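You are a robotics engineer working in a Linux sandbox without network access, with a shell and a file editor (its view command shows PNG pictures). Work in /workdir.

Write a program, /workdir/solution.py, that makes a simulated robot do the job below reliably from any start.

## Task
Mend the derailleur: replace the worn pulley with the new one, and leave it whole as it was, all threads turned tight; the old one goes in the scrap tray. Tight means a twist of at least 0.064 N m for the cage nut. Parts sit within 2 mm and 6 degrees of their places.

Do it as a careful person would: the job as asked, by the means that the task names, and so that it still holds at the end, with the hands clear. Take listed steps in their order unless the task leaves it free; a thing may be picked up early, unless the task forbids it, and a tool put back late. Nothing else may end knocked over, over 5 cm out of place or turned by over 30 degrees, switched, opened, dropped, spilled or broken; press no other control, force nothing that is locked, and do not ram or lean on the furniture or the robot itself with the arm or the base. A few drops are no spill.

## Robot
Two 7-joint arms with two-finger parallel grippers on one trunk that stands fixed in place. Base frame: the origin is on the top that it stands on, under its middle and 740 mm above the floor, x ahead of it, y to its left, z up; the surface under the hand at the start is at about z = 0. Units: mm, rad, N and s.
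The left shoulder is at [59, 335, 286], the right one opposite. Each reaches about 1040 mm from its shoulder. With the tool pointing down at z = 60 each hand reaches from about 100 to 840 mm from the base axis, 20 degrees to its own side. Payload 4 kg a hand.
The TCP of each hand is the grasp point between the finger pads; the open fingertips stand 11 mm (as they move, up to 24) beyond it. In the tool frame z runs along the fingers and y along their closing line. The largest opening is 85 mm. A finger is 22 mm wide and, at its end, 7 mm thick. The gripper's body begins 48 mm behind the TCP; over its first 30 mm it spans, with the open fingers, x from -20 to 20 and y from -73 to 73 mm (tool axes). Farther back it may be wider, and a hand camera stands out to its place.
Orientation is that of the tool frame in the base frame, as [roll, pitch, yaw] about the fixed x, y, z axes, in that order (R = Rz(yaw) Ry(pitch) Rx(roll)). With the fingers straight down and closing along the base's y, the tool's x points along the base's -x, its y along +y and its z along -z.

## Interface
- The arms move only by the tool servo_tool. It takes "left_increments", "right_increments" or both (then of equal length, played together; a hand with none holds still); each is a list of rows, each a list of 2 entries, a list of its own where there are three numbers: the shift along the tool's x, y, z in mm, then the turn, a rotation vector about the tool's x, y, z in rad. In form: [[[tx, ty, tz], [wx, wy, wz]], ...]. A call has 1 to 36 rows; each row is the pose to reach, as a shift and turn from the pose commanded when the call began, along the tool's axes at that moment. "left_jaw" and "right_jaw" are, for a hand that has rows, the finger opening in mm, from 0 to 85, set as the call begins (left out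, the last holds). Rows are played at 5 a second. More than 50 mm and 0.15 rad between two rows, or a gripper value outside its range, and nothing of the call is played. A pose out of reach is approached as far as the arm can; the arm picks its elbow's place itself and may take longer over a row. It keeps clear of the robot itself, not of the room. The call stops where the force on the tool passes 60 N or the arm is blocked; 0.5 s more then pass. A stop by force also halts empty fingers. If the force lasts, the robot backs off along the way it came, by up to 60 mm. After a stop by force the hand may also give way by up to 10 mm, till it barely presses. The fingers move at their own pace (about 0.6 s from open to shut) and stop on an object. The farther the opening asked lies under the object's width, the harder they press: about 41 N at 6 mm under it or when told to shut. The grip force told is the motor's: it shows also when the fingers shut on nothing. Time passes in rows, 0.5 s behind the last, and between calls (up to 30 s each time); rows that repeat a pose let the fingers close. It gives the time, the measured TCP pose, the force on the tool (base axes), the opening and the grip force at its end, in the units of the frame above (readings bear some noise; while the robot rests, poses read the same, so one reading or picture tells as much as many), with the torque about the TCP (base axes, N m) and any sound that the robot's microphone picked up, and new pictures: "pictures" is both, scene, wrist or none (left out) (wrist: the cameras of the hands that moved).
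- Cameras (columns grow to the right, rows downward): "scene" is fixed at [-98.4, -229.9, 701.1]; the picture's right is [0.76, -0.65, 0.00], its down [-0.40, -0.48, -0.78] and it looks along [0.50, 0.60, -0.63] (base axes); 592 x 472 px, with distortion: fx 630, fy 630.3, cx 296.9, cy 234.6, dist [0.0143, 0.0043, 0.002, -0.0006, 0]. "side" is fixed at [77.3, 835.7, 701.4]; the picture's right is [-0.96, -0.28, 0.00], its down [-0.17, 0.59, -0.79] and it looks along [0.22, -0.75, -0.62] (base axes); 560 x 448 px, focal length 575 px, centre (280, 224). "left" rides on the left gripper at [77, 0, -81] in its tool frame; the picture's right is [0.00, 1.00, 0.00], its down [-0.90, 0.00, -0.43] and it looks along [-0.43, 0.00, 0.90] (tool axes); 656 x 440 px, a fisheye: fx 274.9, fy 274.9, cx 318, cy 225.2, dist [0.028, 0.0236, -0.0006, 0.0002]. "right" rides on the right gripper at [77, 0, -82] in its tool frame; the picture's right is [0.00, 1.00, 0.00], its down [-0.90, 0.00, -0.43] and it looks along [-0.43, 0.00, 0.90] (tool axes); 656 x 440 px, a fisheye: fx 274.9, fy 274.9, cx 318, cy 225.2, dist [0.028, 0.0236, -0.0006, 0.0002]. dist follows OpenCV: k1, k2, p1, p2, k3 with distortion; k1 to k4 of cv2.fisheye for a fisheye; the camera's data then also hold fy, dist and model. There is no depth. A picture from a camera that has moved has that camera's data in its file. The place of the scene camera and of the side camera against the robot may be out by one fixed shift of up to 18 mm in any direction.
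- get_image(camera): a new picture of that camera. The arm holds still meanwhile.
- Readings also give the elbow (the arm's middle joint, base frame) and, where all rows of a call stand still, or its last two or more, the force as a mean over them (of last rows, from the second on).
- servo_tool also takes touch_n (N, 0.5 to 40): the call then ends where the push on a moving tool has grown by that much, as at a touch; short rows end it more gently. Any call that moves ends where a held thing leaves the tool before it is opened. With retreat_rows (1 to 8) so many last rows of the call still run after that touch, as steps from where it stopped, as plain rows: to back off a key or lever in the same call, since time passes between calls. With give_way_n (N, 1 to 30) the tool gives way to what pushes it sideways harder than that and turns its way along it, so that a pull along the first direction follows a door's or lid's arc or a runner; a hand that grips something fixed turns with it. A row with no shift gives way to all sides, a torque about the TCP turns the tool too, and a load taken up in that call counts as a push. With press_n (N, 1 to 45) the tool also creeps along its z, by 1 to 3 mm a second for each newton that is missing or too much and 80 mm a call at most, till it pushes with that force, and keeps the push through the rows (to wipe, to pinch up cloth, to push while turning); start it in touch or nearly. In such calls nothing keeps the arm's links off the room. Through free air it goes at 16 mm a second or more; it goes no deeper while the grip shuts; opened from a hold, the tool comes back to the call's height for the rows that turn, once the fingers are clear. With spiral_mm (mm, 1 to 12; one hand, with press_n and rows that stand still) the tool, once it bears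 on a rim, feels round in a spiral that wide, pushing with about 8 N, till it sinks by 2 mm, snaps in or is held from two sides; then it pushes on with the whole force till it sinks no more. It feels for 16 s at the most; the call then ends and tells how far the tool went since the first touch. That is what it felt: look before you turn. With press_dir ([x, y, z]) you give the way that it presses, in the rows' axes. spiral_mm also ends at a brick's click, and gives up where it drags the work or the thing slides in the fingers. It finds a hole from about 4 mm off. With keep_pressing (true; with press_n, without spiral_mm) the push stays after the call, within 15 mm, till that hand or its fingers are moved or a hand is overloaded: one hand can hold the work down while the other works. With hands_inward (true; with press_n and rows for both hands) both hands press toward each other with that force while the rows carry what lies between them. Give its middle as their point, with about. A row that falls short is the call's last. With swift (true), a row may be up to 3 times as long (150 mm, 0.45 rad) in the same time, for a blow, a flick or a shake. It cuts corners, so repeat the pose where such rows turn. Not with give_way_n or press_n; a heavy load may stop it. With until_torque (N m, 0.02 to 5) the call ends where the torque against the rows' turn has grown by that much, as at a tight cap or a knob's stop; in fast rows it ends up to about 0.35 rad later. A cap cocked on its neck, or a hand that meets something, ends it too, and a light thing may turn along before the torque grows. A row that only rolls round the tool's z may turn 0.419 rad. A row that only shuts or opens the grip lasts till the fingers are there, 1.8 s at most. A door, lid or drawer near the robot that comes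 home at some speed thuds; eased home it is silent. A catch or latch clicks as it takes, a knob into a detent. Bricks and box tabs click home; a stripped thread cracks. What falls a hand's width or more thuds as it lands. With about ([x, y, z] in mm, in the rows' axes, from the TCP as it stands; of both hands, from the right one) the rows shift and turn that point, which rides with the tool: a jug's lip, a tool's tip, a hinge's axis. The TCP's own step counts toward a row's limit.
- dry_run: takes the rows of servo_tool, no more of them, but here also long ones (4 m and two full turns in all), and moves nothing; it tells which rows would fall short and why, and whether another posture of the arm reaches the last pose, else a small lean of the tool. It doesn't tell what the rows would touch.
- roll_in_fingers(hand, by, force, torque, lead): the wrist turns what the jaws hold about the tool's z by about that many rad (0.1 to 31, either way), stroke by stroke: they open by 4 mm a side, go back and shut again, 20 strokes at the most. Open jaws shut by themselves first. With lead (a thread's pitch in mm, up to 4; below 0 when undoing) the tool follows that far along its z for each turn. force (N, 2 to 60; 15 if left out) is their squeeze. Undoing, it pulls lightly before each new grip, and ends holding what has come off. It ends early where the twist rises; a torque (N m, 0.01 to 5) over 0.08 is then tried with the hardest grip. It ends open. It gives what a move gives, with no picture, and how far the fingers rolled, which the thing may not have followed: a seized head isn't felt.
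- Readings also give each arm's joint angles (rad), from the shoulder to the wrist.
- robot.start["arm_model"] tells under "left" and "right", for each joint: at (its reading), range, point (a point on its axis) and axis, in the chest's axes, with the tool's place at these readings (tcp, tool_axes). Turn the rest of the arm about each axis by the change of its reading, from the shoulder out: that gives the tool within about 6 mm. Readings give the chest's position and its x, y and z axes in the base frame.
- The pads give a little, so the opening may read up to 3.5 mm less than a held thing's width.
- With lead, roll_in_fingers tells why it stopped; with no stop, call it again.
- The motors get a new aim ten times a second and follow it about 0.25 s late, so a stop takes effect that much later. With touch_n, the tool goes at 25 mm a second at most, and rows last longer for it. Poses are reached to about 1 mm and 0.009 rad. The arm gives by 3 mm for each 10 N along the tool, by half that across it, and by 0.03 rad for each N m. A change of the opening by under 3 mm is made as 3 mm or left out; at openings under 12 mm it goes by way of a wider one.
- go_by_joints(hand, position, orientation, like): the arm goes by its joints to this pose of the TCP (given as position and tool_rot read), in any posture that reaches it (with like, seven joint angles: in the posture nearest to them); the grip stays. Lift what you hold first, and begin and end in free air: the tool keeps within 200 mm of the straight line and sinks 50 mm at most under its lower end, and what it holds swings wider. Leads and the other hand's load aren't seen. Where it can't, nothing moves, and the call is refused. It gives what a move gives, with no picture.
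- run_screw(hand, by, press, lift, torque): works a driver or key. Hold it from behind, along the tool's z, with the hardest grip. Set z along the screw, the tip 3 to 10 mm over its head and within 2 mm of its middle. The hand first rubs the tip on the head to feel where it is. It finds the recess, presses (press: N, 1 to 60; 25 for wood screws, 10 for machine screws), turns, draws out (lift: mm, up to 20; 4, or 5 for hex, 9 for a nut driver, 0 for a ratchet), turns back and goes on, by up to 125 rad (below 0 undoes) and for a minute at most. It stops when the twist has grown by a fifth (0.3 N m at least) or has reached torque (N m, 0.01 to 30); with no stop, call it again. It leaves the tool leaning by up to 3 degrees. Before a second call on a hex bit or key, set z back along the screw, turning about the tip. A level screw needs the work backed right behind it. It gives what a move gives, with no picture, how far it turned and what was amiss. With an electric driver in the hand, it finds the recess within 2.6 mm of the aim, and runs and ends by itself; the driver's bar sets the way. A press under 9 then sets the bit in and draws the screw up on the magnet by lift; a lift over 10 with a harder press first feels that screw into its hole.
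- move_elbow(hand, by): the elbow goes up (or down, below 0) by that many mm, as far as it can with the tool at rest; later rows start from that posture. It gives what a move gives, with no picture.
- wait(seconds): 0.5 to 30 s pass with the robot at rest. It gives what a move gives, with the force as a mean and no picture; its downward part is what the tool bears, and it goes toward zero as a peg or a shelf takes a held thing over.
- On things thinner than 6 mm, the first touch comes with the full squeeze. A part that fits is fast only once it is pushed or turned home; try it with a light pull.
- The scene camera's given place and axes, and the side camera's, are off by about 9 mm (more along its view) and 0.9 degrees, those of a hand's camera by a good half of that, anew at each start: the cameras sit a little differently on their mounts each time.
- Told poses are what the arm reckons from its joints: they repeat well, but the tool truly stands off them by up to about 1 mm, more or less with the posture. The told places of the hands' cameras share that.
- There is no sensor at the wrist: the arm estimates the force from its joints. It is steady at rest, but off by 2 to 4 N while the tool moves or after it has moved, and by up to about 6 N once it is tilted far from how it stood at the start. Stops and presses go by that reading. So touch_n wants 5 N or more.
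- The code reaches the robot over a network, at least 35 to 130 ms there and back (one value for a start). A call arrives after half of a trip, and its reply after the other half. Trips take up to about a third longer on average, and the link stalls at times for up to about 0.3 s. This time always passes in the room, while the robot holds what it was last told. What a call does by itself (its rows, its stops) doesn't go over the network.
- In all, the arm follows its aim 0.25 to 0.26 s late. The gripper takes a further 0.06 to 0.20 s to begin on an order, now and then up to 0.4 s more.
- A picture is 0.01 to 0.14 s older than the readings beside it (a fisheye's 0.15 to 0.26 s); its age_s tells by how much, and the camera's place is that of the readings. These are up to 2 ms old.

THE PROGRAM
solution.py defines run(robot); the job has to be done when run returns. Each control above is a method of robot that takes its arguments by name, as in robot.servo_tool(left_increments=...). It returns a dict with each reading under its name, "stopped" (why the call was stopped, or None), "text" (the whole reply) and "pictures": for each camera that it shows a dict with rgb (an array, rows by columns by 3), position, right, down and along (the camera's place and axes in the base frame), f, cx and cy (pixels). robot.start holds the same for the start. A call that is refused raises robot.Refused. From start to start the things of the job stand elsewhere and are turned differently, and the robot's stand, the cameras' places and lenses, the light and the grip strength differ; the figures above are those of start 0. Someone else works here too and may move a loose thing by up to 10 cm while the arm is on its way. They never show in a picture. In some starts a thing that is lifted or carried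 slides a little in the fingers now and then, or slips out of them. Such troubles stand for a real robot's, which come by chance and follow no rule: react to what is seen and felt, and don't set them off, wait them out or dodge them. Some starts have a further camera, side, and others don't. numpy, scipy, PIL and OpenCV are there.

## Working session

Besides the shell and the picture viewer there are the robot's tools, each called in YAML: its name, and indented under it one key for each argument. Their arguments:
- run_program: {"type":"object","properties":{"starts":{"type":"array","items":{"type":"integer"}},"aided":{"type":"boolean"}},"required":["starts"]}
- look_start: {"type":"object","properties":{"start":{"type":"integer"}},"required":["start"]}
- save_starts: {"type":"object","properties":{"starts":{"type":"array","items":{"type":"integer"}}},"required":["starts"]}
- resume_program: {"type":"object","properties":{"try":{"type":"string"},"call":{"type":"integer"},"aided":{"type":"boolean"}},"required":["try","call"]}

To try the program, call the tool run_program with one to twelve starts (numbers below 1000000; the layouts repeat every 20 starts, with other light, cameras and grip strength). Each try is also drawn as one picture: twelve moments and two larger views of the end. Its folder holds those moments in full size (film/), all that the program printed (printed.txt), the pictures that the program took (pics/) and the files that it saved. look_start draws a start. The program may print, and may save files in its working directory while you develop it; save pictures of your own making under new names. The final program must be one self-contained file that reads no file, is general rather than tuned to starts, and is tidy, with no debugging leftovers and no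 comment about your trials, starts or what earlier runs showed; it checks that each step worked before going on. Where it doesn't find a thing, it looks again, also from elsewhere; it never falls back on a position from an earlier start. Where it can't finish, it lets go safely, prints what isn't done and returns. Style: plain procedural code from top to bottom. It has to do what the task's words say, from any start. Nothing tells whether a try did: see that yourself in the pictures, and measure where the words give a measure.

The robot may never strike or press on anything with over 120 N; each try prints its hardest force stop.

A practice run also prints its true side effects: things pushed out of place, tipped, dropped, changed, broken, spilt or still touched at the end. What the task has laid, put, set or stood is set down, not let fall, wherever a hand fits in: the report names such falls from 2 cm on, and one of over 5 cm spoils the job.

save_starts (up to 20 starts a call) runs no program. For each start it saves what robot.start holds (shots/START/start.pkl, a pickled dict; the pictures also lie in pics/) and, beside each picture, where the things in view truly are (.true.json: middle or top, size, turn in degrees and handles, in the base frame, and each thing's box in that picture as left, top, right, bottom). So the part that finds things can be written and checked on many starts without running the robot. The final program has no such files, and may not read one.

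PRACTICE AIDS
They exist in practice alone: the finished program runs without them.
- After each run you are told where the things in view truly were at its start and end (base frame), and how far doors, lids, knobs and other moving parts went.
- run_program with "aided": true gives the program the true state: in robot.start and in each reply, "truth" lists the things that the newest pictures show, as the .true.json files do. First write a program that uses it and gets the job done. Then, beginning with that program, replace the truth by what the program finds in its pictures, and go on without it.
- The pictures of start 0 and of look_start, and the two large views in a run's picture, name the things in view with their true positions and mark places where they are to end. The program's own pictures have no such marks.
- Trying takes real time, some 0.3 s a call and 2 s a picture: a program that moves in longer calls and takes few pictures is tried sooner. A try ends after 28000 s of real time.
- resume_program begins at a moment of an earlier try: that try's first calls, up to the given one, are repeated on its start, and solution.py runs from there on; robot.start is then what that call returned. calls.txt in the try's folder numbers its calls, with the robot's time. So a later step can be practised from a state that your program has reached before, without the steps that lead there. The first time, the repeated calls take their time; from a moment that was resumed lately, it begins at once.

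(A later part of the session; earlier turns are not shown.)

```bash
cd /workdir && cat dev/lg.sh; ls runs | tail -14; dev/lg.sh 025_start201 'attempt|park|grip choice|gripped|DROP|drop|searched' 170 | tail -90
```

```text
#!/bin/bash
# lg.sh run [pattern] [width]
d=/workdir/runs/$1; [ -d $d ] || d=$(ls -d /workdir/runs/$1* | head -1)
f=$d/log.txt; [ -f $f ] || f=$d/printed.txt
sed -e 's/left joints allow a turn about the tool.s z of: \[[^]]*\]//' -e 's/^\(PIC [0-9]* [^ ]*\).*/\1/' $f | grep -E "${2:-.}" | cut -c1-${3:-230}
024_start190
024_start191
024_start193
024_start194
025_start200
025_start201
025_start202
025_start203
025_start204
025_start206
025_start209
025_start210
025_start211
025_start213
  582.4 rt1112 handle/handle/fish_out/park/carry/fly/fly/move p[280.5 140.8 152.7] e[-0.6 -0.4  0.1] F[-0.6, -0.4, 0.2] Tz-0.05 w13.7/36.5 J 
  585.4 rt1116 handle/handle/fish_out/park/carry/fly/fly/move p[279.8 141.3 152.3] e[-0.7 -0.2 -0.3] F[-1.5, 0.8, -0.1] Tz0.01 w13.7/36.6 J 
  587.4 rt1119 handle/handle/fish_out/park/carry/fly/fly p[280.1 142.  152.8] e[-0.4  0.5  0.2] F[-1.4, 0.5, -0.6] Tz-0.02 w13.7/37.0 J[0.64, 0.15, 0.05, 2.3, -0.18, 0.63
  589.0 rt1121 handle/handle/fish_out/park/move p[280.4 142.6  77. ] e[-0.1  1.1 -0.3] F[-1.1, 0.1, 0.8] Tz-0.06 w13.7/36.7 J 
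  591.6 rt1124 handle/handle/fish_out/park/land/feel/move p[280.  141.6  38.4] e[-0.5  0.1 -0.4] F[-1.5, -1.0, 1.4] Tz0.22 w13.7/36.7 J 
  593.7 rt1131 handle/handle/fish_out/park/land/feel/move p[280.4 141.4  35.7] e[-0.1 -0.1 10.9] F[-1.7, -0.8, 2.0] Tz0.09 w13.7/37.1 J  | stopped in row 7 (left hand): t
## park first cage nut [280.568 138.282   9.964] 0.938687718427424
  595.2 rt1135 handle/handle/fish_out/park/release/set_jaw p[280.4 141.4  35.6] e[ 0.   0.  -0.1] F[-1.8, -0.8, 1.6] Tz0.09 w21.7/0.1 J 
  596.6 rt1137 handle/handle/fish_out/park/release/feel/move p[280.3 141.7  47.2] e[-0.1  0.3 -0.5] F[-0.7, 0.1, -1.3] Tz-0.06 w21.7/0.0 J 
## attempt 7 first cage nut fish True
## grip choice (array([280.51 , 138.233,  34.961]), np.float64(-1.55), 0.0, 21.0) 2.220446049250313e-16
## attempt 8 first cage nut take False
## searched first cage nut (array([282.9, 137.4,  15. ]), array([-0.164,  0.396,  0.904]), np.float64(0.6833299102362091))
## grip choice (array([280.061, 140.881,  34.777]), np.float64(-4.67), np.float64(-0.125), 20.0) 13.0
## gripped first cage nut [ 0.09  0.34 24.81] 14.1
  666.2 rt1220 handle/handle/fish_out/park/carry/fly/fly/move p[279.5 141.8 152.8] e[-0.5  0.2  0.2] F[-2.7, -0.6, -0.6] Tz-0.02 w14.1/36.8 J 
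  669.5 rt1224 handle/handle/fish_out/park/carry/fly/fly/move p[280.  141.5 152.7] e[-0.3  0.1  0.1] F[-2.3, 0.9, 0.4] Tz0.0 w13.7/36.7 J 
  672.5 rt1228 handle/handle/fish_out/park/carry/fly/fly/move p[280.1 141.5 152.5] e[-0.4  0.2 -0.1] F[-1.0, 0.6, 0.0] Tz-0.03 w13.7/36.3 J 
  674.5 rt1231 handle/handle/fish_out/park/carry/fly/fly p[280.6 141.2 152.6] e[ 0.1 -0.1  0. ] F[-1.2, 0.8, -0.5] Tz0.09 w13.7/37.0 J[0.61, 0.16, 0.01, 2.29, -0.18, 0.63
  676.0 rt1233 handle/handle/fish_out/park/move p[280.1 142.   76.8] e[-0.4  0.7 -0.3] F[-1.4, 0.1, 1.0] Tz0.06 w13.7/36.9 J 
  678.6 rt1237 handle/handle/fish_out/park/land/feel/move p[279.9 141.7  38.6] e[-0.6  0.4  0. ] F[-1.6, 0.9, 1.4] Tz0.01 w13.7/37.0 J 
  680.5 rt1242 handle/handle/fish_out/park/land/feel/move p[280.8 141.6  35.9] e[ 0.3  0.3 11.3] F[-1.6, 0.6, 1.7] Tz0.07 w13.7/37.0 J  | stopped in row 6 (left hand): th
## park first cage nut [280.568 138.282   9.964] 1.306977877283181
  681.5 rt1246 handle/handle/fish_out/park/release/set_jaw p[280.8 141.6  35.9] e[0. 0. 0.] F[-1.9, 0.3, 1.5] Tz0.08 w21.7/0.1 J 
  682.9 rt1247 handle/handle/fish_out/park/release/feel/move p[280.2 141.5  47.5] e[-0.6 -0.1 -0.4] F[-2.3, 0.5, -1.4] Tz0.08 w21.7/0.1 J 
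## attempt 9 first cage nut fish True
## grip choice (array([280.897, 138.626,  34.961]), np.float64(-1.55), 0.0, 21.0) 0.0
## attempt 10 first cage nut take False
## searched first cage nut (array([282.3, 137.5,  14.3]), array([-0.224,  0.084,  0.971]), np.float64(0.6858067439685274))
## grip choice (array([280.482, 141.402,  34.777]), np.float64(-4.7), np.float64(-0.125), 20.0) 13.0
## gripped first cage nut [ 0.32  0.14 24.75] 13.7
  754.9 rt1328 handle/handle/fish_out/park/carry/fly/fly/move p[280.1 142.  152.4] e[-0.9  0.3 -0.2] F[-1.4, 0.6, -0.6] Tz-0.11 w13.7/36.8 J 
  758.1 rt1332 handle/handle/fish_out/park/carry/fly/fly/move p[280.3 140.7 153. ] e[-0.4 -0.7  0.4] F[-0.5, 0.0, 0.4] Tz0.05 w13.7/36.6 J 
  761.2 rt1335 handle/handle/fish_out/park/carry/fly/fly/move p[280.  140.7 153.3] e[-0.5 -0.4  0.7] F[-0.9, -0.8, 0.3] Tz0.13 w13.7/36.6 J 
  763.2 rt1337 handle/handle/fish_out/park/carry/fly/fly p[280.2 141.1 152.8] e[-0.3  0.   0.2] F[-1.9, 0.6, -1.0] Tz0.07 w13.7/37.1 J[0.6, 0.16, 0.01, 2.29, -0.17, 0.63,
  764.6 rt1339 handle/handle/fish_out/park/move p[280.3 141.1  76.5] e[-0.2  0.  -0.6] F[-1.1, 0.4, 1.1] Tz0.06 w13.7/36.5 J 
  767.3 rt1341 handle/handle/fish_out/park/land/feel/move p[280.7 140.8  38.5] e[ 0.2 -0.3 -0.1] F[-1.0, 0.4, 1.1] Tz-0.06 w13.7/36.5 J 
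  768.9 rt1345 handle/handle/fish_out/park/land/feel/move p[280.8 141.8  35.7] e[ 0.3  0.7 11.1] F[-1.5, 0.4, 1.4] Tz-0.06 w13.7/36.9 J  | stopped in row 5 (left hand): t
## park first cage nut [280.568 138.282   9.964] 1.1399366059186562
  769.9 rt1347 handle/handle/fish_out/park/release/set_jaw p[280.1 141.3  35.8] e[-0.7 -0.5  0.1] F[-1.3, 0.0, 0.3] Tz-0.08 w21.7/0.0 J 
  771.4 rt1348 handle/handle/fish_out/park/release/feel/move p[280.5 141.6  47.9] e[-0.3 -0.2  0.2] F[-1.5, 0.2, -0.9] Tz-0.09 w21.7/0.0 J 
## attempt 11 first cage nut fish True
## grip choice (array([280.846, 139.154,  34.961]), np.float64(-1.55), 0.0, 21.0) 2.220446049250313e-16
## attempt 12 first cage nut take False
## searched first cage nut (array([281.9, 137.7,  14.6]), array([-0.229,  0.145,  0.963]), np.float64(0.7019773539135636))
## grip choice (array([279.955, 140.77 ,  34.777]), np.float64(-4.66), np.float64(-0.125), 20.0) 13.0
## gripped first cage nut [ 0.16  0.01 25.32] 13.7
  836.9 rt1410 handle/handle/fish_out/park/carry/fly/fly/move p[279.5 140.8 152.9] e[-0.6  0.   0.3] F[-1.9, -0.1, -0.8] Tz-0.03 w13.7/37.0 J 
  839.9 rt1413 handle/handle/fish_out/park/carry/fly/fly/move p[280.  141.3 152.6] e[-0.3  0.3  0. ] F[-2.0, 0.0, 0.2] Tz-0.05 w13.7/36.6 J 
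  842.9 rt1416 handle/handle/fish_out/park/carry/fly/fly/move p[279.7 141.4 152.5] e[-0.8  0.1 -0.1] F[-2.1, -0.1, 1.2] Tz0.1 w13.7/36.4 J 
  845.0 rt1418 handle/handle/fish_out/park/carry/fly/fly p[281.  141.3 152.6] e[0.5 0.  0. ] F[-2.2, -0.3, 0.8] Tz0.11 w13.7/37.1 J[0.65, 0.16, 0.06, 2.29, -0.19, 0.64, -
  846.4 rt1419 handle/handle/fish_out/park/move p[280.5 142.   77.2] e[-0.   0.7 -0.4] F[-1.9, 0.5, 1.4] Tz0.02 w13.7/37.3 J 
  849.0 rt1422 handle/handle/fish_out/park/land/feel/move p[280.8 141.2  39. ] e[ 0.3 -0.1 -0.1] F[-2.0, -0.7, 0.7] Tz0.09 w13.7/36.6 J 
  850.9 rt1426 handle/handle/fish_out/park/land/feel/move p[281.2 141.9  36.6] e[ 0.7  0.6 11.5] F[-1.3, 1.0, 1.2] Tz0.06 w13.7/36.4 J  | stopped in row 6 (left hand): th
## park first cage nut [280.568 138.282   9.964] 1.4889861370955941
  851.9 rt1428 handle/handle/fish_out/park/release/set_jaw p[280.5 141.4  36.4] e[-0.7 -0.5 -0.2] F[-0.9, 0.7, 0.1] Tz0.05 w20.9/0.1 J 
  853.3 rt1429 handle/handle/fish_out/park/release/feel/move p[280.3 141.8  48.5] e[-0.9 -0.1 -0.1] F[-0.4, 0.5, -1.1] Tz0.03 w20.9/0.0 J 
## attempt 13 first cage nut fish True
## grip choice (array([281.223, 138.927,  34.961]), np.float64(-1.55), 0.0, 21.0) 2.220446049250313e-16
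## attempt 14 first cage nut take False
## searched first cage nut (array([283.5, 137.4,  14.9]), array([-0.418,  0.133,  0.899]), np.float64(0.6974629539926838))
## grip choice (array([280.4  , 140.535,  34.777]), np.float64(-4.68), np.float64(-0.125), 20.0) 13.0
## gripped first cage nut [ 0.02  0.04 25.63] 13.7
  920.7 rt1500 handle/handle/fish_out/park/carry/fly/fly/move p[279.9 140.7 152.2] e[-0.3 -0.2 -0.4] F[-2.2, 0.2, -1.9] Tz-0.07 w13.7/36.5 J 
  924.0 rt1504 handle/handle/fish_out/park/carry/fly/fly/move p[280.8 140.4 152.8] e[ 0.4 -0.8  0.2] F[-2.3, 1.3, 0.7] Tz0.09 w13.7/37.1 J 
  927.0 rt1508 handle/handle/fish_out/park/carry/fly/fly/move p[281.1 141.6 152.3] e[ 0.6  0.1 -0.3] F[-1.8, 0.1, 1.2] Tz-0.04 w13.7/36.6 J 
  929.1 rt1510 handle/handle/fish_out/park/carry/fly/fly p[280.9 141.5 153. ] e[0.4 0.  0.4] F[-1.3, 0.6, -0.3] Tz-0.04 w13.7/36.8 J[0.6, 0.16, 0.01, 2.29, -0.17, 0.64, -
  930.5 rt1512 handle/handle/fish_out/park/move p[281.1 141.8  77.2] e[ 0.6  0.3 -0.7] F[-2.2, 0.4, 1.0] Tz0.18 w13.7/36.5 J 
  933.1 rt1515 handle/handle/fish_out/park/land/feel/move p[280.2 142.3  39.7] e[-0.3  0.8  0.3] F[-2.1, 1.3, 1.1] Tz0.02 w13.7/37.1 J 
  935.0 rt1520 handle/handle/fish_out/park/land/feel/move p[280.5 141.6  36.4] e[-0.   0.1 11. ] F[-2.1, 1.1, 2.4] Tz0.14 w13.7/36.6 J  | stopped in row 6 (left hand): th
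## park first cage nut [280.568 138.282   9.964] 1.0074825942788905
  936.5 rt1523 handle/handle/fish_out/park/release/set_jaw p[280.5 141.5  36.4] e[ 0.  -0.1  0. ] F[-2.4, 0.9, 2.0] Tz0.14 w20.9/0.1 J 
  937.9 rt1524 handle/handle/fish_out/park/release/feel/move p[281.1 141.5  48.6] e[ 0.6 -0.1  0.2] F[-1.4, 0.2, -1.2] Tz0.13 w20.9/0.0 J 
## attempt 15 first cage nut fish True
## grip choice (array([280.48 , 138.503,  34.961]), np.float64(-1.55), 0.0, 21.0) 0.0
## attempt 16 first cage nut take False
## searched first cage nut (array([282.6, 137.4,  14.8]), array([-0.023,  0.37 ,  0.929]), np.float64(0.6968586277815364))
## grip choice (array([280.206, 140.815,  34.777]), np.float64(-4.69), np.float64(-0.125), 20.0) 13.0
## gripped first cage nut [-0.21 -0.09 25.48] 13.7
  1005.5 rt1591 handle/handle/fish_out/park/carry/fly/fly/move p[280.  141.2 152.1] e[ 0.   0.3 -0.5] F[-1.0, 0.2, -2.1] Tz-0.01 w13.7/37.3 J 
  1008.8 rt1595 handle/handle/fish_out/park/carry/fly/fly/move p[280.8 141.3 152.5] e[ 0.5  0.  -0.1] F[-2.0, 0.3, -0.7] Tz-0.09 w13.7/37.0 J 
  1011.8 rt1599 handle/handle/fish_out/park/carry/fly/fly/move p[280.9 141.3 152.3] e[ 0.4 -0.4 -0.3] F[-1.0, 0.9, 0.8] Tz-0.07 w13.7/36.6 J 
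  1013.8 rt1601 handle/handle/fish_out/park/carry/fly/fly p[280.8 141.5 152.6] e[ 0.3 -0.2  0. ] F[-1.7, 1.0, -0.1] Tz-0.09 w13.7/37.1 J[0.6, 0.16, 0.01, 2.3, -0.18, 0.63
  1015.2 rt1603 handle/handle/fish_out/park/move p[280.5 141.8  77.8] e[-0.   0.1  0.1] F[-2.2, 0.9, 0.3] Tz0.23 w13.7/36.9 J 
  1017.8 rt1606 handle/handle/fish_out/park/land/feel/move p[280.6 141.6  39.1] e[ 0.1 -0.1 -0.1] F[-1.6, 0.1, 2.3] Tz-0.04 w13.7/36.4 J 
  1019.9 rt1611 handle/handle/fish_out/park/land/feel/move p[281.2 141.7  36.2] e[ 0.7  0.  11. ] F[-0.9, 0.8, 3.2] Tz-0.11 w13.7/37.1 J  | stopped in row 7 (left hand): 
## park first cage nut [280.568 138.282   9.964] 0.9817604741484587
  1020.9 rt1614 handle/handle/fish_out/park/release/set_jaw p[281.2 141.7  36.2] e[0. 0. 0.] F[-0.9, 0.7, 2.0] Tz-0.11 w20.5/0.1 J 
  1022.3 rt1616 handle/handle/fish_out/park/release/feel/move p[280.6 141.6  48.2] e[-0.6 -0.1  0. ] F[-1.4, 1.2, -0.6] Tz-0.19 w20.5/0.1 J 
## attempt 17 first cage nut fish True
```

```bash
cd /workdir && cat dev/exp_slip.py; cat dev/build.py; cat dev/dbghead.py
```

```text
_fly,_handle=fly,handle
_rng=np.random.default_rng()
PDROP=0.3
TN={'first cage nut':'cage nut','second cage nut':'cage nut','cage plate':'outer cage plate','dust shield':'dust shield','worn pulley':'worn pulley','new pulley':'pulley'}
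def handle(job,part,put_down):
    _D.drop=_rng.random()<PDROP; _D.flies=0; _D.last=put_down is not park and _rng.random()<0.5; _D.story=[]
    try: _handle(job,part,put_down)
    finally:
        if _D.story: _print(part.name[:6],put_down.__name__[:4],' '.join(_D.story))
def fly(job,p,yaw,lean=0.0,jaw=None):
    if job.held and getattr(_D,'drop',False) and not job.held.slack:
        _D.flies+=1
        if _D.flies>_D.last:
            _D.drop=False; u=_rng.random()*0.9; yaw0,lean0=yaw_and_lean(job)
            _fly(job,job.p+u*(at(p,job.p[2])-job.p),yaw0+u*(yaw-yaw0),lean0+u*(lean-lean0))
            held,job.held=job.held,None
            move(job,at(p,job.p[2]),yaw,lean,jaw=held.width+6); job.held=held; _D.story.append('DROP'); set_jaw(job,0)
    _fly(job,p,yaw,lean,jaw)
_search=search_for
def search_for(job,part,misses,least):
    pose=_search(job,part,misses,least)
    T=[t for t in _D.truth if t['name']==TN[part.name] and 'centre' in t]
    if pose is None: _D.story.append('none')
    else:
        t=min(T,key=lambda t:np.linalg.norm(pose.centre-t['centre'])) if T else None
        _D.story.append('(%d,%d,%d'%tuple(pose.centre-at(job.stand.place,0))+(' t%d e%d)'%(t['tilt'],np.linalg.norm(pose.centre-t['centre'])) if t else ')'))
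    return pose
_dbg=dbg
def dbg(*a,loud=False):
    _dbg(*a)
    if loud: _D.story.append(a[3][0]+'+-'[not a[4]])
_p2=print
def print(*a):
    if 'slipped' in str(a[0]): _print(*a,file=_log); _D.story.append('L')
    else: _p2(*a)
import sys,re
src=open('/workdir/dev/main.py').read()
if len(sys.argv)>1 and sys.argv[1]=='final':
    out=''.join(l for l in src.splitlines(True) if '#DBG' not in l)
else:
    out=src.replace('#DBGHEAD',open('/workdir/dev/dbghead.py').read())
    if len(sys.argv)>2: out+='\n'+open(sys.argv[2]).read()
open('/workdir/solution.py','w').write(out)
compile(out,'solution.py','exec'); print(len(out.splitlines()),'lines')
import pickle, time, sys, traceback, os
_D = SimpleNamespace(t0=time.time(), n=0, fits=[], quiet=False)
np.set_printoptions(precision=3, suppress=True, linewidth=200)
_log=open('log.txt','w',buffering=1); _print=print
def print(*a):
    _print(*a,file=_log)
    if not str(a[0]).startswith(('##','  ','PIC','Traceback')): _print(*a)
def dbg(*a,loud=False):
    print('>>' if loud else '##', *a)
def dbg_begin(job,steps): pass
def _where():
    names=[]; f=sys._getframe(2)
    while f and f.f_code.co_name not in ('run','find_the_work'):
        if f.f_code.co_name not in ('note','servo'): names.append(f.f_code.co_name)
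        f=f.f_back
    return '/'.join(names[::-1])
def dbg_reading(job):
    r=job.reading; p,R=measured(job); w=_where()
    extra=' | '.join(l for l in r['text'].split('\n') if not l.startswith(('right_','chest','left_','time_s','truth','stops so far')))
    if w.endswith('look') and not extra: return
    print('  %.1f rt%.0f %s p%s e%s F%s Tz%s w%s/%s J%s %s'%(r['time_s'],time.time()-_D.t0,w,p,(p-job.p).round(1),r['left_force'],r['left_torque'][2],r['left_gripper_width'],r['left_grasp_force'],np.round(r['left_joint angles'],2).tolist() if w.endswith('fly') else '',extra[:260]))
def dbg_picture(job,reply):
    _D.n+=1; _D.fits=[]
    pic=reply['pictures']['left']; _D.truth=reply.get('truth',[])
    T=[t for t in reply.get('truth',[]) if any(k in t['name'] for k in ('nut','plate','shield','pulley','stand','tray')) and 'end plate' not in t['name'] and 'block' not in t['name']]
    pickle.dump(dict(pic=pic,last={k:v for k,v in job.reading.items() if k not in('pictures','text')},truth=T,mount=job.mount,level=job.level,where=_where(),held=job.held and job.held.part.name,stand=job.stand,tray=job.tray,tag=getattr(_D,'tag',None)),open('v%03d.pkl'%_D.n,'wb'))
    print('PIC',_D.n,_where(),' '.join('%s%s/%s/%s'%(t['name'].replace(' ','_'),[int(v) if v==int(v) else v for v in t.get('centre',t.get('top'))],t['yaw'],t.get('tilt')) for t in T))
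def dbg_fit(image,pts,score,place,turn):
    if _D.quiet: return
    im=np.clip(image,0,255).astype(np.uint8)[:,:,::-1]; k=220/im.shape[0]
    im=cv2.resize(im,(220,220),interpolation=cv2.INTER_CUBIC).copy()
    for i,j in pts: cv2.circle(im,(int((j+.5)*k),int((i+.5)*k)),0,(0,255,0),-1)
    cv2.putText(im,'%d %.2f'%(_D.n,score),(2,14),0,0.5,(255,255,0),1)
    _D.fits.append(im); cv2.imwrite('f%03d_%d.png'%(_D.n,len(_D.fits)),im)
    print('   fit',_D.n,len(_D.fits),_where(),place.round(2),'%.3f'%turn,'score %.2f'%score)
def dbg_image(name,im):
    cv2.imwrite('%s%03d.png'%(name,_D.n),np.clip(im,0,255).astype(np.uint8)[:,:,::-1])
def dbg_failure(job):
    print(traceback.format_exc())
    try:
        look(job)
        if not job.held: set_jaw(job,min(85,opening(job)+9))
        if job.stand:
            look_at(job,stud_place(job,(0,0),BOARD_LEVEL),job.stand.turn,job.level+SURVEY_LEVEL)
    except Exception as e: print('dbg failure',repr(e))
def dbg_check(job,step,part):
    d={k:v for k,v in vars(job).items() if k!='robot'}
    d['reading']={k:v for k,v in job.reading.items() if k!='pictures'}
    d['surveys']=[]
    name='ck_%s_%s.pkl'%(step,part.name.replace(' ','_'))
    if not os.path.exists(name): pickle.dump(d,open(name,'wb'))
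    print('## CHECK',name,job.reading['time_s'])
```

```bash
cd /workdir && dev/lg.sh 025_start213 '.' 330 | grep -n -B14 -A8 -E 'force on the tool|passed 60|overload|62' | grep -vE 'fit [0-9]' | grep -B14 -A8 -iE 'force|block' | head -80
```

```text
42-  36.2 rt35 calibrate/look_at/fly/fly/move p[369.  187.2 145.4] e[ 0.5  0.3 -0.2] F[-0.4, 0.9, 0.0] Tz0.1 w85.2/0.0 J 
43-  36.9 rt36 calibrate/look_at/fly/fly p[368.5 187.  145.7] e[0.  0.1 0.1] F[-0.3, 1.1, 0.1] Tz0.09 w85.2/0.0 J[0.45, 0.31, 0.03, 2.09, -0.01, 0.74, -1.99] 
44-PIC 6 calibrate/look_at/look
50-## calibrated 93.6 [ -2.326  -3.336  -9.594  -0.     -0.003  -0.004 365.329 282.018 365.466 218.205] [ 0.2  0.  -0.2 -0.1  0.4 -0.1 -0.1 -0.1 -0.2  0.1 -0.2 -0.1  0.  -0.2  0.1  0.2  0.2  0.2 -0.2  0.  -0.2 -0.2 -0.6 -0.  -0.1 -0.1]
51-  40.4 rt40 calibrate/fly/fly/move p[364.9 249.9 145.1] e[-0.5 -0.2 -0.5] F[-0.5, 1.0, 0.1] Tz-0.04 w0.0/31.1 J 
52-  41.2 rt40 calibrate/fly/fly p[364.9 250.  145.1] e[-0.5 -0.1 -0.5] F[-0.5, 0.9, 0.1] Tz-0.01 w0.0/31.5 J[0.3, 0.26, 0.06, 2.17, -0.02, 0.71, -1.8] 
53-  43.1 rt42 calibrate/land/feel/move p[365.1 249.8 121. ] e[-0.3 -0.3 -0. ] F[-1.2, 1.5, 0.6] Tz0.23 w0.0/31.6 J 
54:  45.2 rt52 calibrate/land/feel/move p[365.  250.1 117.6] e[-0.4 -0.  10.6] F[-0.6, 1.2, 1.0] Tz0.12 w0.0/32.0 J  | stopped in row 7 (left hand): the force on the tool changed by as much as was asked; the commanded pose now lies on the row's line, as far along as the tool got
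55-## calibrated 94.16364791498324 [ -2.322  -3.098 -10.104  -0.     -0.003  -0.004 365.329 282.017 365.465 218.204] [ 0.2  0.  -0.2 -0.1  0.4 -0.1 -0.1 -0.1 -0.2  0.1 -0.2 -0.1  0.  -0.2  0.1  0.2  0.2  0.2 -0.2  0.  -0.2 -0.2 -0.7 -0.  -0.1 -0.1]
56-  46.2 rt56 calibrate/sight_stand/look_at/fly/fly/move p[365.4 251.  146.6] e[0.4 0.9 0.4] F[-1.4, 2.0, 0.2] Tz-0.13 w0.0/31.9 J 
57-  47.9 rt57 calibrate/sight_stand/look_at/fly/fly/move p[368.7 190.8 146.1] e[ 0.2  0.3 -0.1] F[-0.2, 0.4, 0.2] Tz0.07 w84.8/0.0 J 
58-  49.4 rt58 calibrate/sight_stand/look_at/fly/fly p[368.8 190.8 146.2] e[0.3 0.3 0. ] F[-0.2, 0.2, -0.2] Tz0.01 w84.8/0.1 J[0.42, 0.3, 0.0, 2.09, -0.0, 0.75, -1.99] 
59-PIC 7 calibrate/sight_stand/look_at/look
62:  51.3 rt62 calibrate/sight_stand/look_at/fly/fly/move p[365.4 197.6 146.2] e[ 0.1 -0.2  0. ] F[-0.3, 0.1, -0.8] Tz0.17 w84.8/0.0 J 
63:  52.1 rt62 calibrate/sight_stand/look_at/fly/fly p[365.4 197.4 146.2] e[ 0.1 -0.4  0. ] F[-0.3, 0.1, -0.8] Tz0.17 w84.8/0.0 J[0.4, 0.3, 0.0, 2.11, -0.0, 0.74, -1.97] 
64-PIC 8 calibrate/sight_stand/look_at/look
--
157-  190.8 rt509 handle/handle/take_off/unscrew/spin p[365.6 282.2 122.9] e[ 0.3 -0.2 -0.5] F[-1.1, 2.2, 0.9] Tz0.06 w21.2/0.0 J 
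158-  192.0 rt516 handle/handle/take_off/unscrew/grip/shut_on/set_jaw p[365.8 282.5 123. ] e[ 0.5  0.1 -0.4] F[-1.1, 2.5, 0.6] Tz-0.04 w12.0/42.1 J 
159-## gripped first cage nut [ 0.41 -0.13 23.84] 12.0
160-  195.2 rt544 handle/handle/take_off/unscrew/spin p[364.7 281.1 123.6] e[-0.6 -1.3 -0.4] F[-4.5, 2.5, 0.5] Tz-0.06 w12.0/41.9 J 
161-  196.2 rt548 handle/handle/take_off/unscrew/set_jaw p[365.1 282.3 123.6] e[-0.2 -0.1 -0.4] F[-1.1, 1.5, 0.5] Tz0.09 w21.2/0.1 J 
162-  199.6 rt551 handle/handle/take_off/unscrew/spin p[365.8 282.7 123.5] e[ 0.5  0.3 -0.5] F[-0.7, 2.1, 1.2] Tz0.14 w21.2/0.0 J 
163-  200.7 rt557 handle/handle/take_off/unscrew/grip/shut_on/set_jaw p[365.9 282.5 123.5] e[ 0.6  0.1 -0.5] F[0.1, 1.8, 1.5] Tz0.11 w12.0/42.1 J 
164-## gripped first cage nut [ 0.07  0.21 24.34] 12.0
165-  204.0 rt586 handle/handle/take_off/unscrew/spin p[365.2 280.7 124.9] e[-0.1 -1.7  0.4] F[-6.0, 0.3, 0.6] Tz-0.01 w12.0/42.2 J 
166-  206.6 rt597 handle/handle/take_off/unscrew/feel/move p[365.4 282.5 133. ] e[ 0.1  0.1 -0.5] F[0.0, 1.5, -0.4] Tz0.0 w12.0/41.5 J 
167-  207.8 rt600 handle/handle/park/carry/fly/fly/move p[365.  282.5 145.7] e[-0.3  0.1 -0.5] F[-0.1, 1.4, -0.7] Tz-0.1 w12.0/42.0 J 
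168-  209.8 rt604 handle/handle/park/carry/fly/fly/move p[344.7 390.8 145.7] e[-0.8  0.4 -0.5] F[-0.8, 1.8, -0.6] Tz0.07 w12.0/41.2 J 
169-  211.3 rt607 handle/handle/park/move p[345.2 390.6  69.8] e[-0.3  0.2 -0.6] F[0.5, 0.7, 0.7] Tz0.15 w12.0/41.8 J 
170-  213.6 rt610 handle/handle/park/land/feel/move p[345.3 390.9  37.6] e[-0.2  0.5 -0.8] F[-0.9, 1.3, -0.2] Tz0.16 w12.0/42.5 J 
171:  215.8 rt617 handle/handle/park/land/feel/move p[345.5 390.4  33.9] e[ 0.  -0.   9.5] F[-2.0, 1.6, 0.5] Tz0.11 w12.0/41.9 J  | stopped in row 8 (left hand): the force on the tool changed by as much as was asked; the commanded pose now lies on the row's line, as far along as the tool got
172-## park first cage nut [345.441 390.457  10.064] -0.5000009320890726
173:  216.7 rt620 handle/handle/park/release/set_jaw p[345.5 390.4  33.8] e[ 0.   0.  -0.1] F[-1.8, 1.5, 0.3] Tz0.11 w21.2/0.0 J 
174:  218.0 rt621 handle/handle/park/release/feel/move p[345.7 390.2  45.7] e[ 0.2 -0.2 -0.2] F[-0.7, 2.2, -1.0] Tz-0.02 w21.2/0.0 J 
175:  219.8 rt623 survey/look_round/look_at/fly/fly/move p[345.1 390.1 145.9] e[-0.4 -0.3 -0.3] F[-0.8, 2.5, 0.3] Tz-0.05 w21.2/0.0 J 
176:  222.7 rt626 survey/look_round/look_at/fly/fly/move p[364.6  98.6 258.6] e[-1.  -1.  -0.6] F[-0.6, 1.1, 0.0] Tz0.02 w84.8/0.1 J 
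177-  229.0 rt631 survey/look_round/look_at/fly/fly p[365.9  99.4 258.9] e[ 0.3 -0.2 -0.3] F[-0.9, 2.1, 0.7] Tz0.04 w84.8/0.0 J[0.66, 0.23, 0.03, 1.76, -0.01, 1.16, -2.2] 
178-PIC 20 survey/look_round/look_at/look
179-  232.9 rt636 survey/look_round/look_at/fly/fly/move p[255.  229.7 259.5] e[-0.5  0.2  0.3] F[-0.5, 0.1, 0.9] Tz0.13 w84.8/0.1 J 
--
246-  343.3 rt1037 handle/handle/take_off/unscrew/grip/shut_on/set_jaw p[365.2 217.9 122.7] e[-0.3 -0.6 -0.7] F[-0.1, -0.5, -0.6] Tz0.05 w12.0/41.6 J 
247-## gripped second cage nut [-1.43 -0.05 23.53] 12.0
248-  346.6 rt1063 handle/handle/take_off/unscrew/spin p[364.5 216.6 123.3] e[-1.  -1.9 -0.7] F[-5.6, 0.7, -0.8] Tz0.18 w12.0/41.7 J 
249-  348.0 rt1070 handle/handle/take_off/unscrew/set_jaw p[365.1 216.8 123.6] e[-0.4 -1.7 -0.4] F[-0.8, 1.8, -0.6] Tz0.05 w21.2/0.1 J 
250-  351.4 rt1074 handle/handle/take_off/unscrew/spin p[365.4 218.4 123.8] e[-0.1 -0.1 -0.2] F[-0.1, 2.2, 0.3] Tz0.21 w21.2/0.0 J 
251-  352.3 rt1079 handle/handle/take_off/unscrew/grip/shut_on/set_jaw p[365.3 218.2 123.7] e[-0.2 -0.3 -0.3] F[0.1, 2.0, 0.4] Tz0.03 w12.0/41.9 J 
252-## gripped second cage nut [-0.11  0.09 24.54] 12.0
253-  355.6 rt1108 handle/handle/take_off/unscrew/spin p[364.7 216.3 125.2] e[-0.8 -2.2  0.7] F[-3.6, 1.9, -0.5] Tz0.03 w12.0/41.6 J 
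254-  358.1 rt1118 handle/handle/take_off/unscrew/feel/move p[365.4 218.  133.2] e[-0.1 -0.5 -0.3] F[-0.1, 1.1, 1.3] Tz-0.03 w12.0/42.1 J 
255-  359.3 rt1120 handle/handle/park/carry/fly/fly/move p[365.  218.4 145.3] e[-0.5 -0.1 -0.9] F[-0.6, 1.4, 0.2] Tz0.0 w12.0/41.5 J 
256-  361.1 rt1123 handle/handle/park/carry/fly/fly/move p[412.9 353.8 145.9] e[-0.6 -0.7 -0.3] F[0.3, 0.9, 0.3] Tz-0.04 w12.0/41.3 J 
257-  365.5 rt1131 handle/handle/park/carry/fly/fly p[413.5 354.1 146.4] e[-0.  -0.4  0.2] F[-1.1, 2.6, -0.1] Tz-0.11 w12.0/42.1 J[-0.05, 0.33, 0.03, 2.05, -0.02, 0.75, -0.7] 
258-  366.9 rt1133 handle/handle/park/move p[413.4 354.3  70.3] e[-0.1 -0.2 -0.3] F[-0.7, 2.4, 0.1] Tz0.21 w12.0/41.6 J 
259-  369.9 rt1137 handle/handle/park/land/feel/move p[414.  354.9  38.5] e[ 0.5  0.4 -0.1] F[0.2, 1.9, -0.3] Tz0.11 w12.0/41.7 J 
260:  372.3 rt1143 handle/handle/park/land/feel/move p[414.3 354.8  34.1] e[0.8 0.3 9.5] F[0.3, 1.2, 0.9] Tz0.24 w12.0/41.7 J  | stopped in row 9 (left hand): the force on the tool changed by as much as was asked; the commanded pose now lies on the row's line, as far along as the tool got
261-## park second cage nut [413.441 354.457  10.064] -0.5006141248404319
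262-  373.4 rt1146 handle/handle/park/release/set_jaw p[414.3 354.9  34. ] e[ 0.   0.1 -0.1] F[0.6, 1.4, 0.4] Tz0.22 w21.2/0.1 J 
263-  375.5 rt1148 handle/handle/park/release/feel/move p[413.2 354.1  45.3] e[-1.1 -0.7 -0.8] F[0.9, 2.6, 0.0] Tz-0.09 w21.2/0.0 J 
264-  377.4 rt1149 survey/look_round/look_at/fly/fly/move p[413.4 354.2 145.5] e[-0.9 -0.6 -0.7] F[-1.1, 2.6, -0.1] Tz0.13 w21.2/0.0 J 
265-  379.9 rt1151 survey/look_round/look_at/fly/fly/move p[364.1  98.1 257.6] e[-1.5 -1.5 -1.6] F[-0.6, 1.6, 0.0] Tz0.13 w85.2/0.0 J 
266-  380.7 rt1152 survey/look_round/look_at/fly/fly p[365.9  99.1 258.7] e[ 0.3 -0.5 -0.5] F[-0.2, 1.4, 0.3] Tz0.12 w85.2/0.2 J[0.65, 0.23, 0.01, 1.76, -0.0, 1.16, -2.21] 
267-PIC 26 survey/look_round/look_at/look
268-  384.6 rt1155 survey/look_round/look_at/fly/fly/move p[255.3 229.8 258.5] e[-0.2  0.3 -0.7] F[-1.3, 0.9, 0.0] Tz0.16 w85.2/0.0 J 
--
289-  408.9 rt1178 handle/handle/take_off/fly/fly/move p[365.1 250.  145.8] e[ 0.1  0.2 -0.4] F[-0.5, 1.5, -0.5] Tz0.12 w24.8/0.0 J 
290-  409.7 rt1178 handle/handle/take_off/fly/fly p[365.3 249.5 145.9] e[ 0.3 -0.3 -0.3] F[0.0, 1.2, -0.4] Tz0.13 w24.8/0.0 J[0.27, 0.26, 0.03, 2.16, -0.01, 0.72, -1.8] 
291-  411.7 rt1180 handle/handle/take_off/descend/feel/move p[365.4 249.5 118.3] e[ 0.4 -0.3  0.1] F[0.1, 3.3, 0.8] Tz0.31 w24.8/0.0 J 
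292-  413.2 rt1181 handle/handle/take_off/descend/feel/move p[365.6 249.3 113.9] e[ 0.6 -0.5 -0.3] F[-0.8, 2.9, 0.6] Tz0.35 w24.8/0.1 J 
293-  414.2 rt1185 handle/handle/take_off/grip/shut_on/set_jaw p[365.2 249.3 113.9] e[ 0.2 -0.5 -0.3] F[-2.2, 2.7, 0.9] Tz0.23 w15.9/42.2 J 
294-## gripped cage plate [ 0.51 -0.09 23.74] 15.9
295-  418.1 rt1199 handle/handle/take_off/feel/move p[365.3 249.6 129.9] e[ 0.3 -0.2 -0.3] F[-0.8, 2.1, -0.8] Tz-0.02 w15.9/41.9 J 
296-  419.5 rt1202 handle/handle/park/carry/fly/fly/move p[365.2 249.5 146.7] e[ 0.2 -0.3  0.5] F[-0.2, 2.0, -0.3] Tz-0.06 w15.9/41.9 J 
297-  422.6 rt1207 handle/handle/park/carry/fly/fly/move p[261.2  69.9 145.7] e[ 0.3 -0.6 -0.5] F[-0.4, 2.8, 1.1] Tz0.01 w15.9/41.7 J 
298-  424.4 rt1211 handle/handle/park/carry/fly/fly p[261.2  70.4 145.7] e[ 0.3 -0.1 -0.5] F[-0.6, 2.3, 0.3] Tz0.03 w15.9/41.1 J[0.9, 0.29, -0.01, 2.13, 0.01, 0.73, -0.92] 
299-  425.8 rt1213 handle/handle/park/move p[261.2  70.4  69.5] e[ 0.3 -0.1 -0.3] F[-1.2, 2.5, 0.6] Tz0.19 w15.9/42.2 J 
300-  428.1 rt1217 handle/handle/park/land/feel/move p[261.5  70.3  37.2] e[ 0.6 -0.2 -0.6] F[-0.2, 3.1, 1.8] Tz0.21 w15.9/41.9 J 
301:  430.4 rt1227 handle/handle/park/land/feel/move p[261.6  70.3  33.4] e[ 0.7 -0.2  9.6] F[-0.7, 2.2, 1.8] Tz0.09 w15.9/41.7 J  | stopped in row 9 (left hand): the force on the tool changed by as much as was asked; the commanded pose now lies on the row's line, as far along as the tool got
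302-## park cage plate [261.441  70.457  10.064] -0.3994961184316921
303-  431.4 rt1229 handle/handle/park/release/set_jaw p[261.7  70.3  33.3] e[ 0.1  0.  -0.1] F[-0.4, 2.0, 1.2] Tz0.1 w24.8/0.0 J 
```

```bash
cd /workdir && cat dev/exp_hard.py; cat dev/exp_plain.py; cat /tmp/ed.py
```

```text
_fly,_handle=fly,handle
_rng=np.random.default_rng()
PDROP=0
TN={'first cage nut':'cage nut','second cage nut':'cage nut','cage plate':'outer cage plate','dust shield':'dust shield','worn pulley':'worn pulley','new pulley':'pulley'}
def handle(job,part,put_down):
    _D.drop=_rng.random()<PDROP; _D.flies=0; _D.last=put_down is not park and _rng.random()<0.5; _D.story=[]
    try: _handle(job,part,put_down)
    finally:
        if _D.story: _print(part.name[:6],put_down.__name__[:4],' '.join(_D.story))
def fly(job,p,yaw,lean=0.0,jaw=None):
    if job.held and getattr(_D,'drop',False) and not job.held.slack:
        _D.flies+=1
        if _D.flies>_D.last:
            _D.drop=False; u=_rng.random()*0.9; yaw0,lean0=yaw_and_lean(job)
            _fly(job,job.p+u*(at(p,job.p[2])-job.p),yaw0+u*(yaw-yaw0),lean0+u*(lean-lean0))
            held,job.held=job.held,None
            move(job,at(p,job.p[2]),yaw,lean,jaw=held.width+6); job.held=held; _D.story.append('DROP'); set_jaw(job,0)
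    _fly(job,p,yaw,lean,jaw)
_search=search_for
def search_for(job,part,misses,least):
    pose=_search(job,part,misses,least)
    T=[t for t in _D.truth if t['name']==TN[part.name] and 'centre' in t]
    if pose is None: _D.story.append('none')
    else:
        t=min(T,key=lambda t:np.linalg.norm(pose.centre-t['centre'])) if T else None
        _D.story.append('(%d,%d,%d'%tuple(pose.centre-at(job.stand.place,0))+(' t%d e%d)'%(t['tilt'],np.linalg.norm(pose.centre-t['centre'])) if t else ')'))
    return pose
_dbg=dbg
def dbg(*a,loud=False):
    _dbg(*a)
    if loud: _D.story.append(a[3][0]+'+-'[not a[4]])
_p2=print
def print(*a):
    if 'slipped' in str(a[0]): _print(*a,file=_log); _D.story.append('L')
    else: _p2(*a)

def drop_at(job,part,xy,yaw,low):
    def dropped(job):
        place=at(job.stand.place[:2]+xy,0); place[2]=ground(job,place)
        z=carry(job,place,yaw)
        if low: feel(job,z+6,step=4) and move(job,job.p+[0,0,2])
        part.place=part.spot[0] if part.spot else part.place
        job.held=None; set_jaw(job,wide(part)); feel(job,job.p[2]+15,step=4,force=15); return True
    home=part.place
    _handle(job,part,dropped)
def run(robot):
    P=describe_parts()
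    job = SimpleNamespace(robot=robot, reading=robot.start, parts=P, mount=np.zeros(6), level=PLATE_OVER_TABLE, stand=None, tray=None, board=None, surveys=[], held=None)
    job.p, job.R = measured(job); U=_rng.uniform
    def trial(part,xy,yaw,low):
        drop_at(job,part,np.array(xy),yaw,low); handle(job,part,park); survey(job)
    try:
        find_the_work(job)
        for part in P.nuts: handle(job,part,park); survey(job)
        y0=job.stand.turn
        trial(P.nuts[0],(U(-2,2),U(-15,15)),y0,True)
        for part in (P.plate,P.shield,P.worn): handle(job,part,park); survey(job)
        T=[(P.plate,(U(70,80),U(-20,20)),y0,True),(P.plate,(U(-48,-32),U(-30,30)),y0,True),(P.worn,(U(-20,30),U(-100,-85)),y0,False),
           (P.worn,(U(-30,30),U(-125,-70)),y0,False),(P.shield,(U(-30,30),U(-60,60)),y0,False),(P.plate,(U(-80,-55),U(-40,40)),y0+U(-.4,.4),False)]
        for k in _rng.permutation(len(T)): trial(*T[k])
        print('ALL OK')
    except Exception as e:
        print('Not finished',repr(e)); dbg_failure(job)
    let_go(job)
_fly,_handle=fly,handle
_rng=np.random.default_rng()
PDROP=0
TN={'first cage nut':'cage nut','second cage nut':'cage nut','cage plate':'outer cage plate','dust shield':'dust shield','worn pulley':'worn pulley','new pulley':'pulley'}
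def handle(job,part,put_down):
    _D.drop=_rng.random()<PDROP; _D.flies=0; _D.last=put_down is not park and _rng.random()<0.5; _D.story=[]
    try: _handle(job,part,put_down)
    finally:
        if _D.story: _print(part.name[:6],put_down.__name__[:4],' '.join(_D.story))
def fly(job,p,yaw,lean=0.0,jaw=None):
    if job.held and getattr(_D,'drop',False) and not job.held.slack:
        _D.flies+=1
        if _D.flies>_D.last:
            _D.drop=False; u=_rng.random()*0.9; yaw0,lean0=yaw_and_lean(job)
            _fly(job,job.p+u*(at(p,job.p[2])-job.p),yaw0+u*(yaw-yaw0),lean0+u*(lean-lean0))
            held,job.held=job.held,None
            move(job,at(p,job.p[2]),yaw,lean,jaw=held.width+6); job.held=held; _D.story.append('DROP'); set_jaw(job,0)
    _fly(job,p,yaw,lean,jaw)
_search=search_for
def search_for(job,part,misses,least):
    pose=_search(job,part,misses,least)
    T=[t for t in _D.truth if t['name']==TN[part.name] and 'centre' in t]
    if pose is None: _D.story.append('none')
    else:
        t=min(T,key=lambda t:np.linalg.norm(pose.centre-t['centre'])) if T else None
        _D.story.append('(%d,%d,%d'%tuple(pose.centre-at(job.stand.place,0))+(' t%d e%d)'%(t['tilt'],np.linalg.norm(pose.centre-t['centre'])) if t else ')'))
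    return pose
_dbg=dbg
def dbg(*a,loud=False):
    _dbg(*a)
    if loud: _D.story.append(a[3][0]+'+-'[not a[4]])
_p2=print
def print(*a):
    if 'slipped' in str(a[0]): _print(*a,file=_log); _D.story.append('L')
    else: _p2(*a)
s=open('/workdir/dev/main.py').read()
def between(a,b,new):
    global s
    i=s.index(a); j=s.index(b,i) if b else len(s)
    s=s[:i]+new+s[j:]
def rep(a,b):
    global s
    assert s.count(a)==1,(a,s.count(a))
    s=s.replace(a,b)
def done(): open('/workdir/dev/main.py','w').write(s)
```

```bash
cd /workdir && dev/lg.sh 025_start213 '.' 300 | grep -vE 'fit [0-9]' | grep -n 'stopped in row' | grep -v 'as much as was asked' | cut -c1-330 | head
```

```text
1082:  1703.1 rt2905 handle/handle/fish_out/park/land/feel/move p[298.2 142.2  35.9] e[ 0.7 -0.3 12.1] F[-0.5, 1.8, 5.7] Tz0.19 w0.0/32.3 J  | stopped in row 8 (left hand): the force on the tool passed its limit at 62 N (the readings are from after the stop); the commanded pose is now the measured one
```

```bash
cd /workdir && dev/lg.sh 025_start213 '.' 300 | grep -vE 'fit [0-9]' | sed -n 1066,1086p | cut -c1-250
```

```text
  1679.5 rt2867 handle/handle/fish_out/look_closer/look_at/fly/fly/move p[364.2 166.3 160.7] e[-0.2 -0.2 -0.5] F[-0.4, 2.7, 0.5] Tz0.09 w85.2/0.0 J 
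  1680.5 rt2868 handle/handle/fish_out/look_closer/look_at/fly/fly p[364.  166.4 161.1] e[-0.4 -0.1 -0.1] F[-0.1, 3.1, 0.0] Tz0.07 w85.2/0.0 J[0.49, 0.29, 0.0, 2.05, 0.0, 0.8, -2.06] 
PIC 199 handle/handle/fish_out/look_closer/look_at/look
## grip choice (array([364.163, 215.814, 113.95 ]), np.float64(-1.84), np.float64(0.0), 31.0) 9.072630186562368
  1683.1 rt2870 handle/handle/fish_out/fly/fly/move p[363.6 216.4 146.4] e[-0.6  0.6  0.2] F[-0.4, 3.9, 1.5] Tz0.07 w30.8/0.2 J 
  1683.9 rt2871 handle/handle/fish_out/fly/fly p[364.  216.  146.2] e[-0.2  0.2  0. ] F[-0.6, 4.0, 1.3] Tz0.12 w30.8/0.1 J[0.33, 0.28, -0.03, 2.13, 0.01, 0.73, -1.68] 
  1685.8 rt2872 handle/handle/fish_out/feel/move p[364.  216.3 119.8] e[-0.2  0.5 -0.1] F[-0.6, 1.5, 1.5] Tz0.19 w30.8/0.0 J 
  1687.8 rt2873 handle/handle/fish_out/feel/move p[364.5 215.8 114. ] e[ 0.3 -0.   0.1] F[-0.3, 2.2, 0.3] Tz0.08 w30.8/0.1 J 
  1688.9 rt2880 handle/handle/fish_out/grip/shut_on/set_jaw p[364.6 215.8 114.3] e[ 0.4 -0.   0.4] F[-0.5, 2.0, 1.0] Tz0.06 w23.6/41.4 J 
## gripped dust shield [-0.1  -0.34 23.74] 23.6
  1691.3 rt2887 handle/handle/fish_out/feel/move p[363.9 216.  146.4] e[-0.3  0.2  0.2] F[-1.0, 2.5, 0.2] Tz-0.08 w23.6/42.1 J 
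  1692.5 rt2889 handle/handle/fish_out/park/carry/fly/fly/move p[364.4 215.6 158.8] e[ 0.2 -0.2  0.8] F[-1.0, 3.2, -0.3] Tz-0.07 w23.6/42.0 J 
  1695.3 rt2893 handle/handle/fish_out/park/carry/fly/fly/move p[297.8 142.5 158. ] e[0.3 0.  0. ] F[-1.8, 4.0, 1.2] Tz0.11 w23.6/41.6 J 
  1696.9 rt2895 handle/handle/fish_out/park/carry/fly/fly p[297.9 142.3 158.4] e[ 0.4 -0.2  0.4] F[-1.0, 3.2, -0.3] Tz0.0 w23.6/41.9 J[0.66, 0.21, -0.01, 2.18, 0.0, 0.75, -0.67] 
  1698.4 rt2896 handle/handle/fish_out/park/move p[297.5 142.9  81.2] e[-0.   0.4 -0.4] F[0.3, 4.3, 1.5] Tz0.2 w23.6/41.8 J 
  1701.2 rt2900 handle/handle/fish_out/park/land/feel/move p[297.6 142.7  37.5] e[ 0.1  0.2 -0.3] F[-0.4, 2.6, 2.1] Tz0.22 w23.6/42.3 J 
  1703.1 rt2905 handle/handle/fish_out/park/land/feel/move p[298.2 142.2  35.9] e[ 0.7 -0.3 12.1] F[-0.5, 1.8, 5.7] Tz0.19 w0.0/32.3 J  | stopped in row 8 (left hand): the force on the tool passed its limit at 62 N (the readings are from after the st
The dust shield slipped out of the fingers.
## attempt 17 dust shield fish False
  1704.5 rt2910 handle/handle/set_jaw p[298.  142.3  35.8] e[-0.2  0.1 -0.1] F[0.3, 3.0, 0.5] Tz0.22 w28.8/0.0 J 
  1706.2 rt2911 handle/handle/search_for/search_for/sight_stand/look_at/fly/fly/move p[298.3 141.9 144.7] e[ 0.1 -0.3 -1.5] F[-1.2, 2.5, 1.1] Tz-0.11 w28.8/0.0 J 
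```

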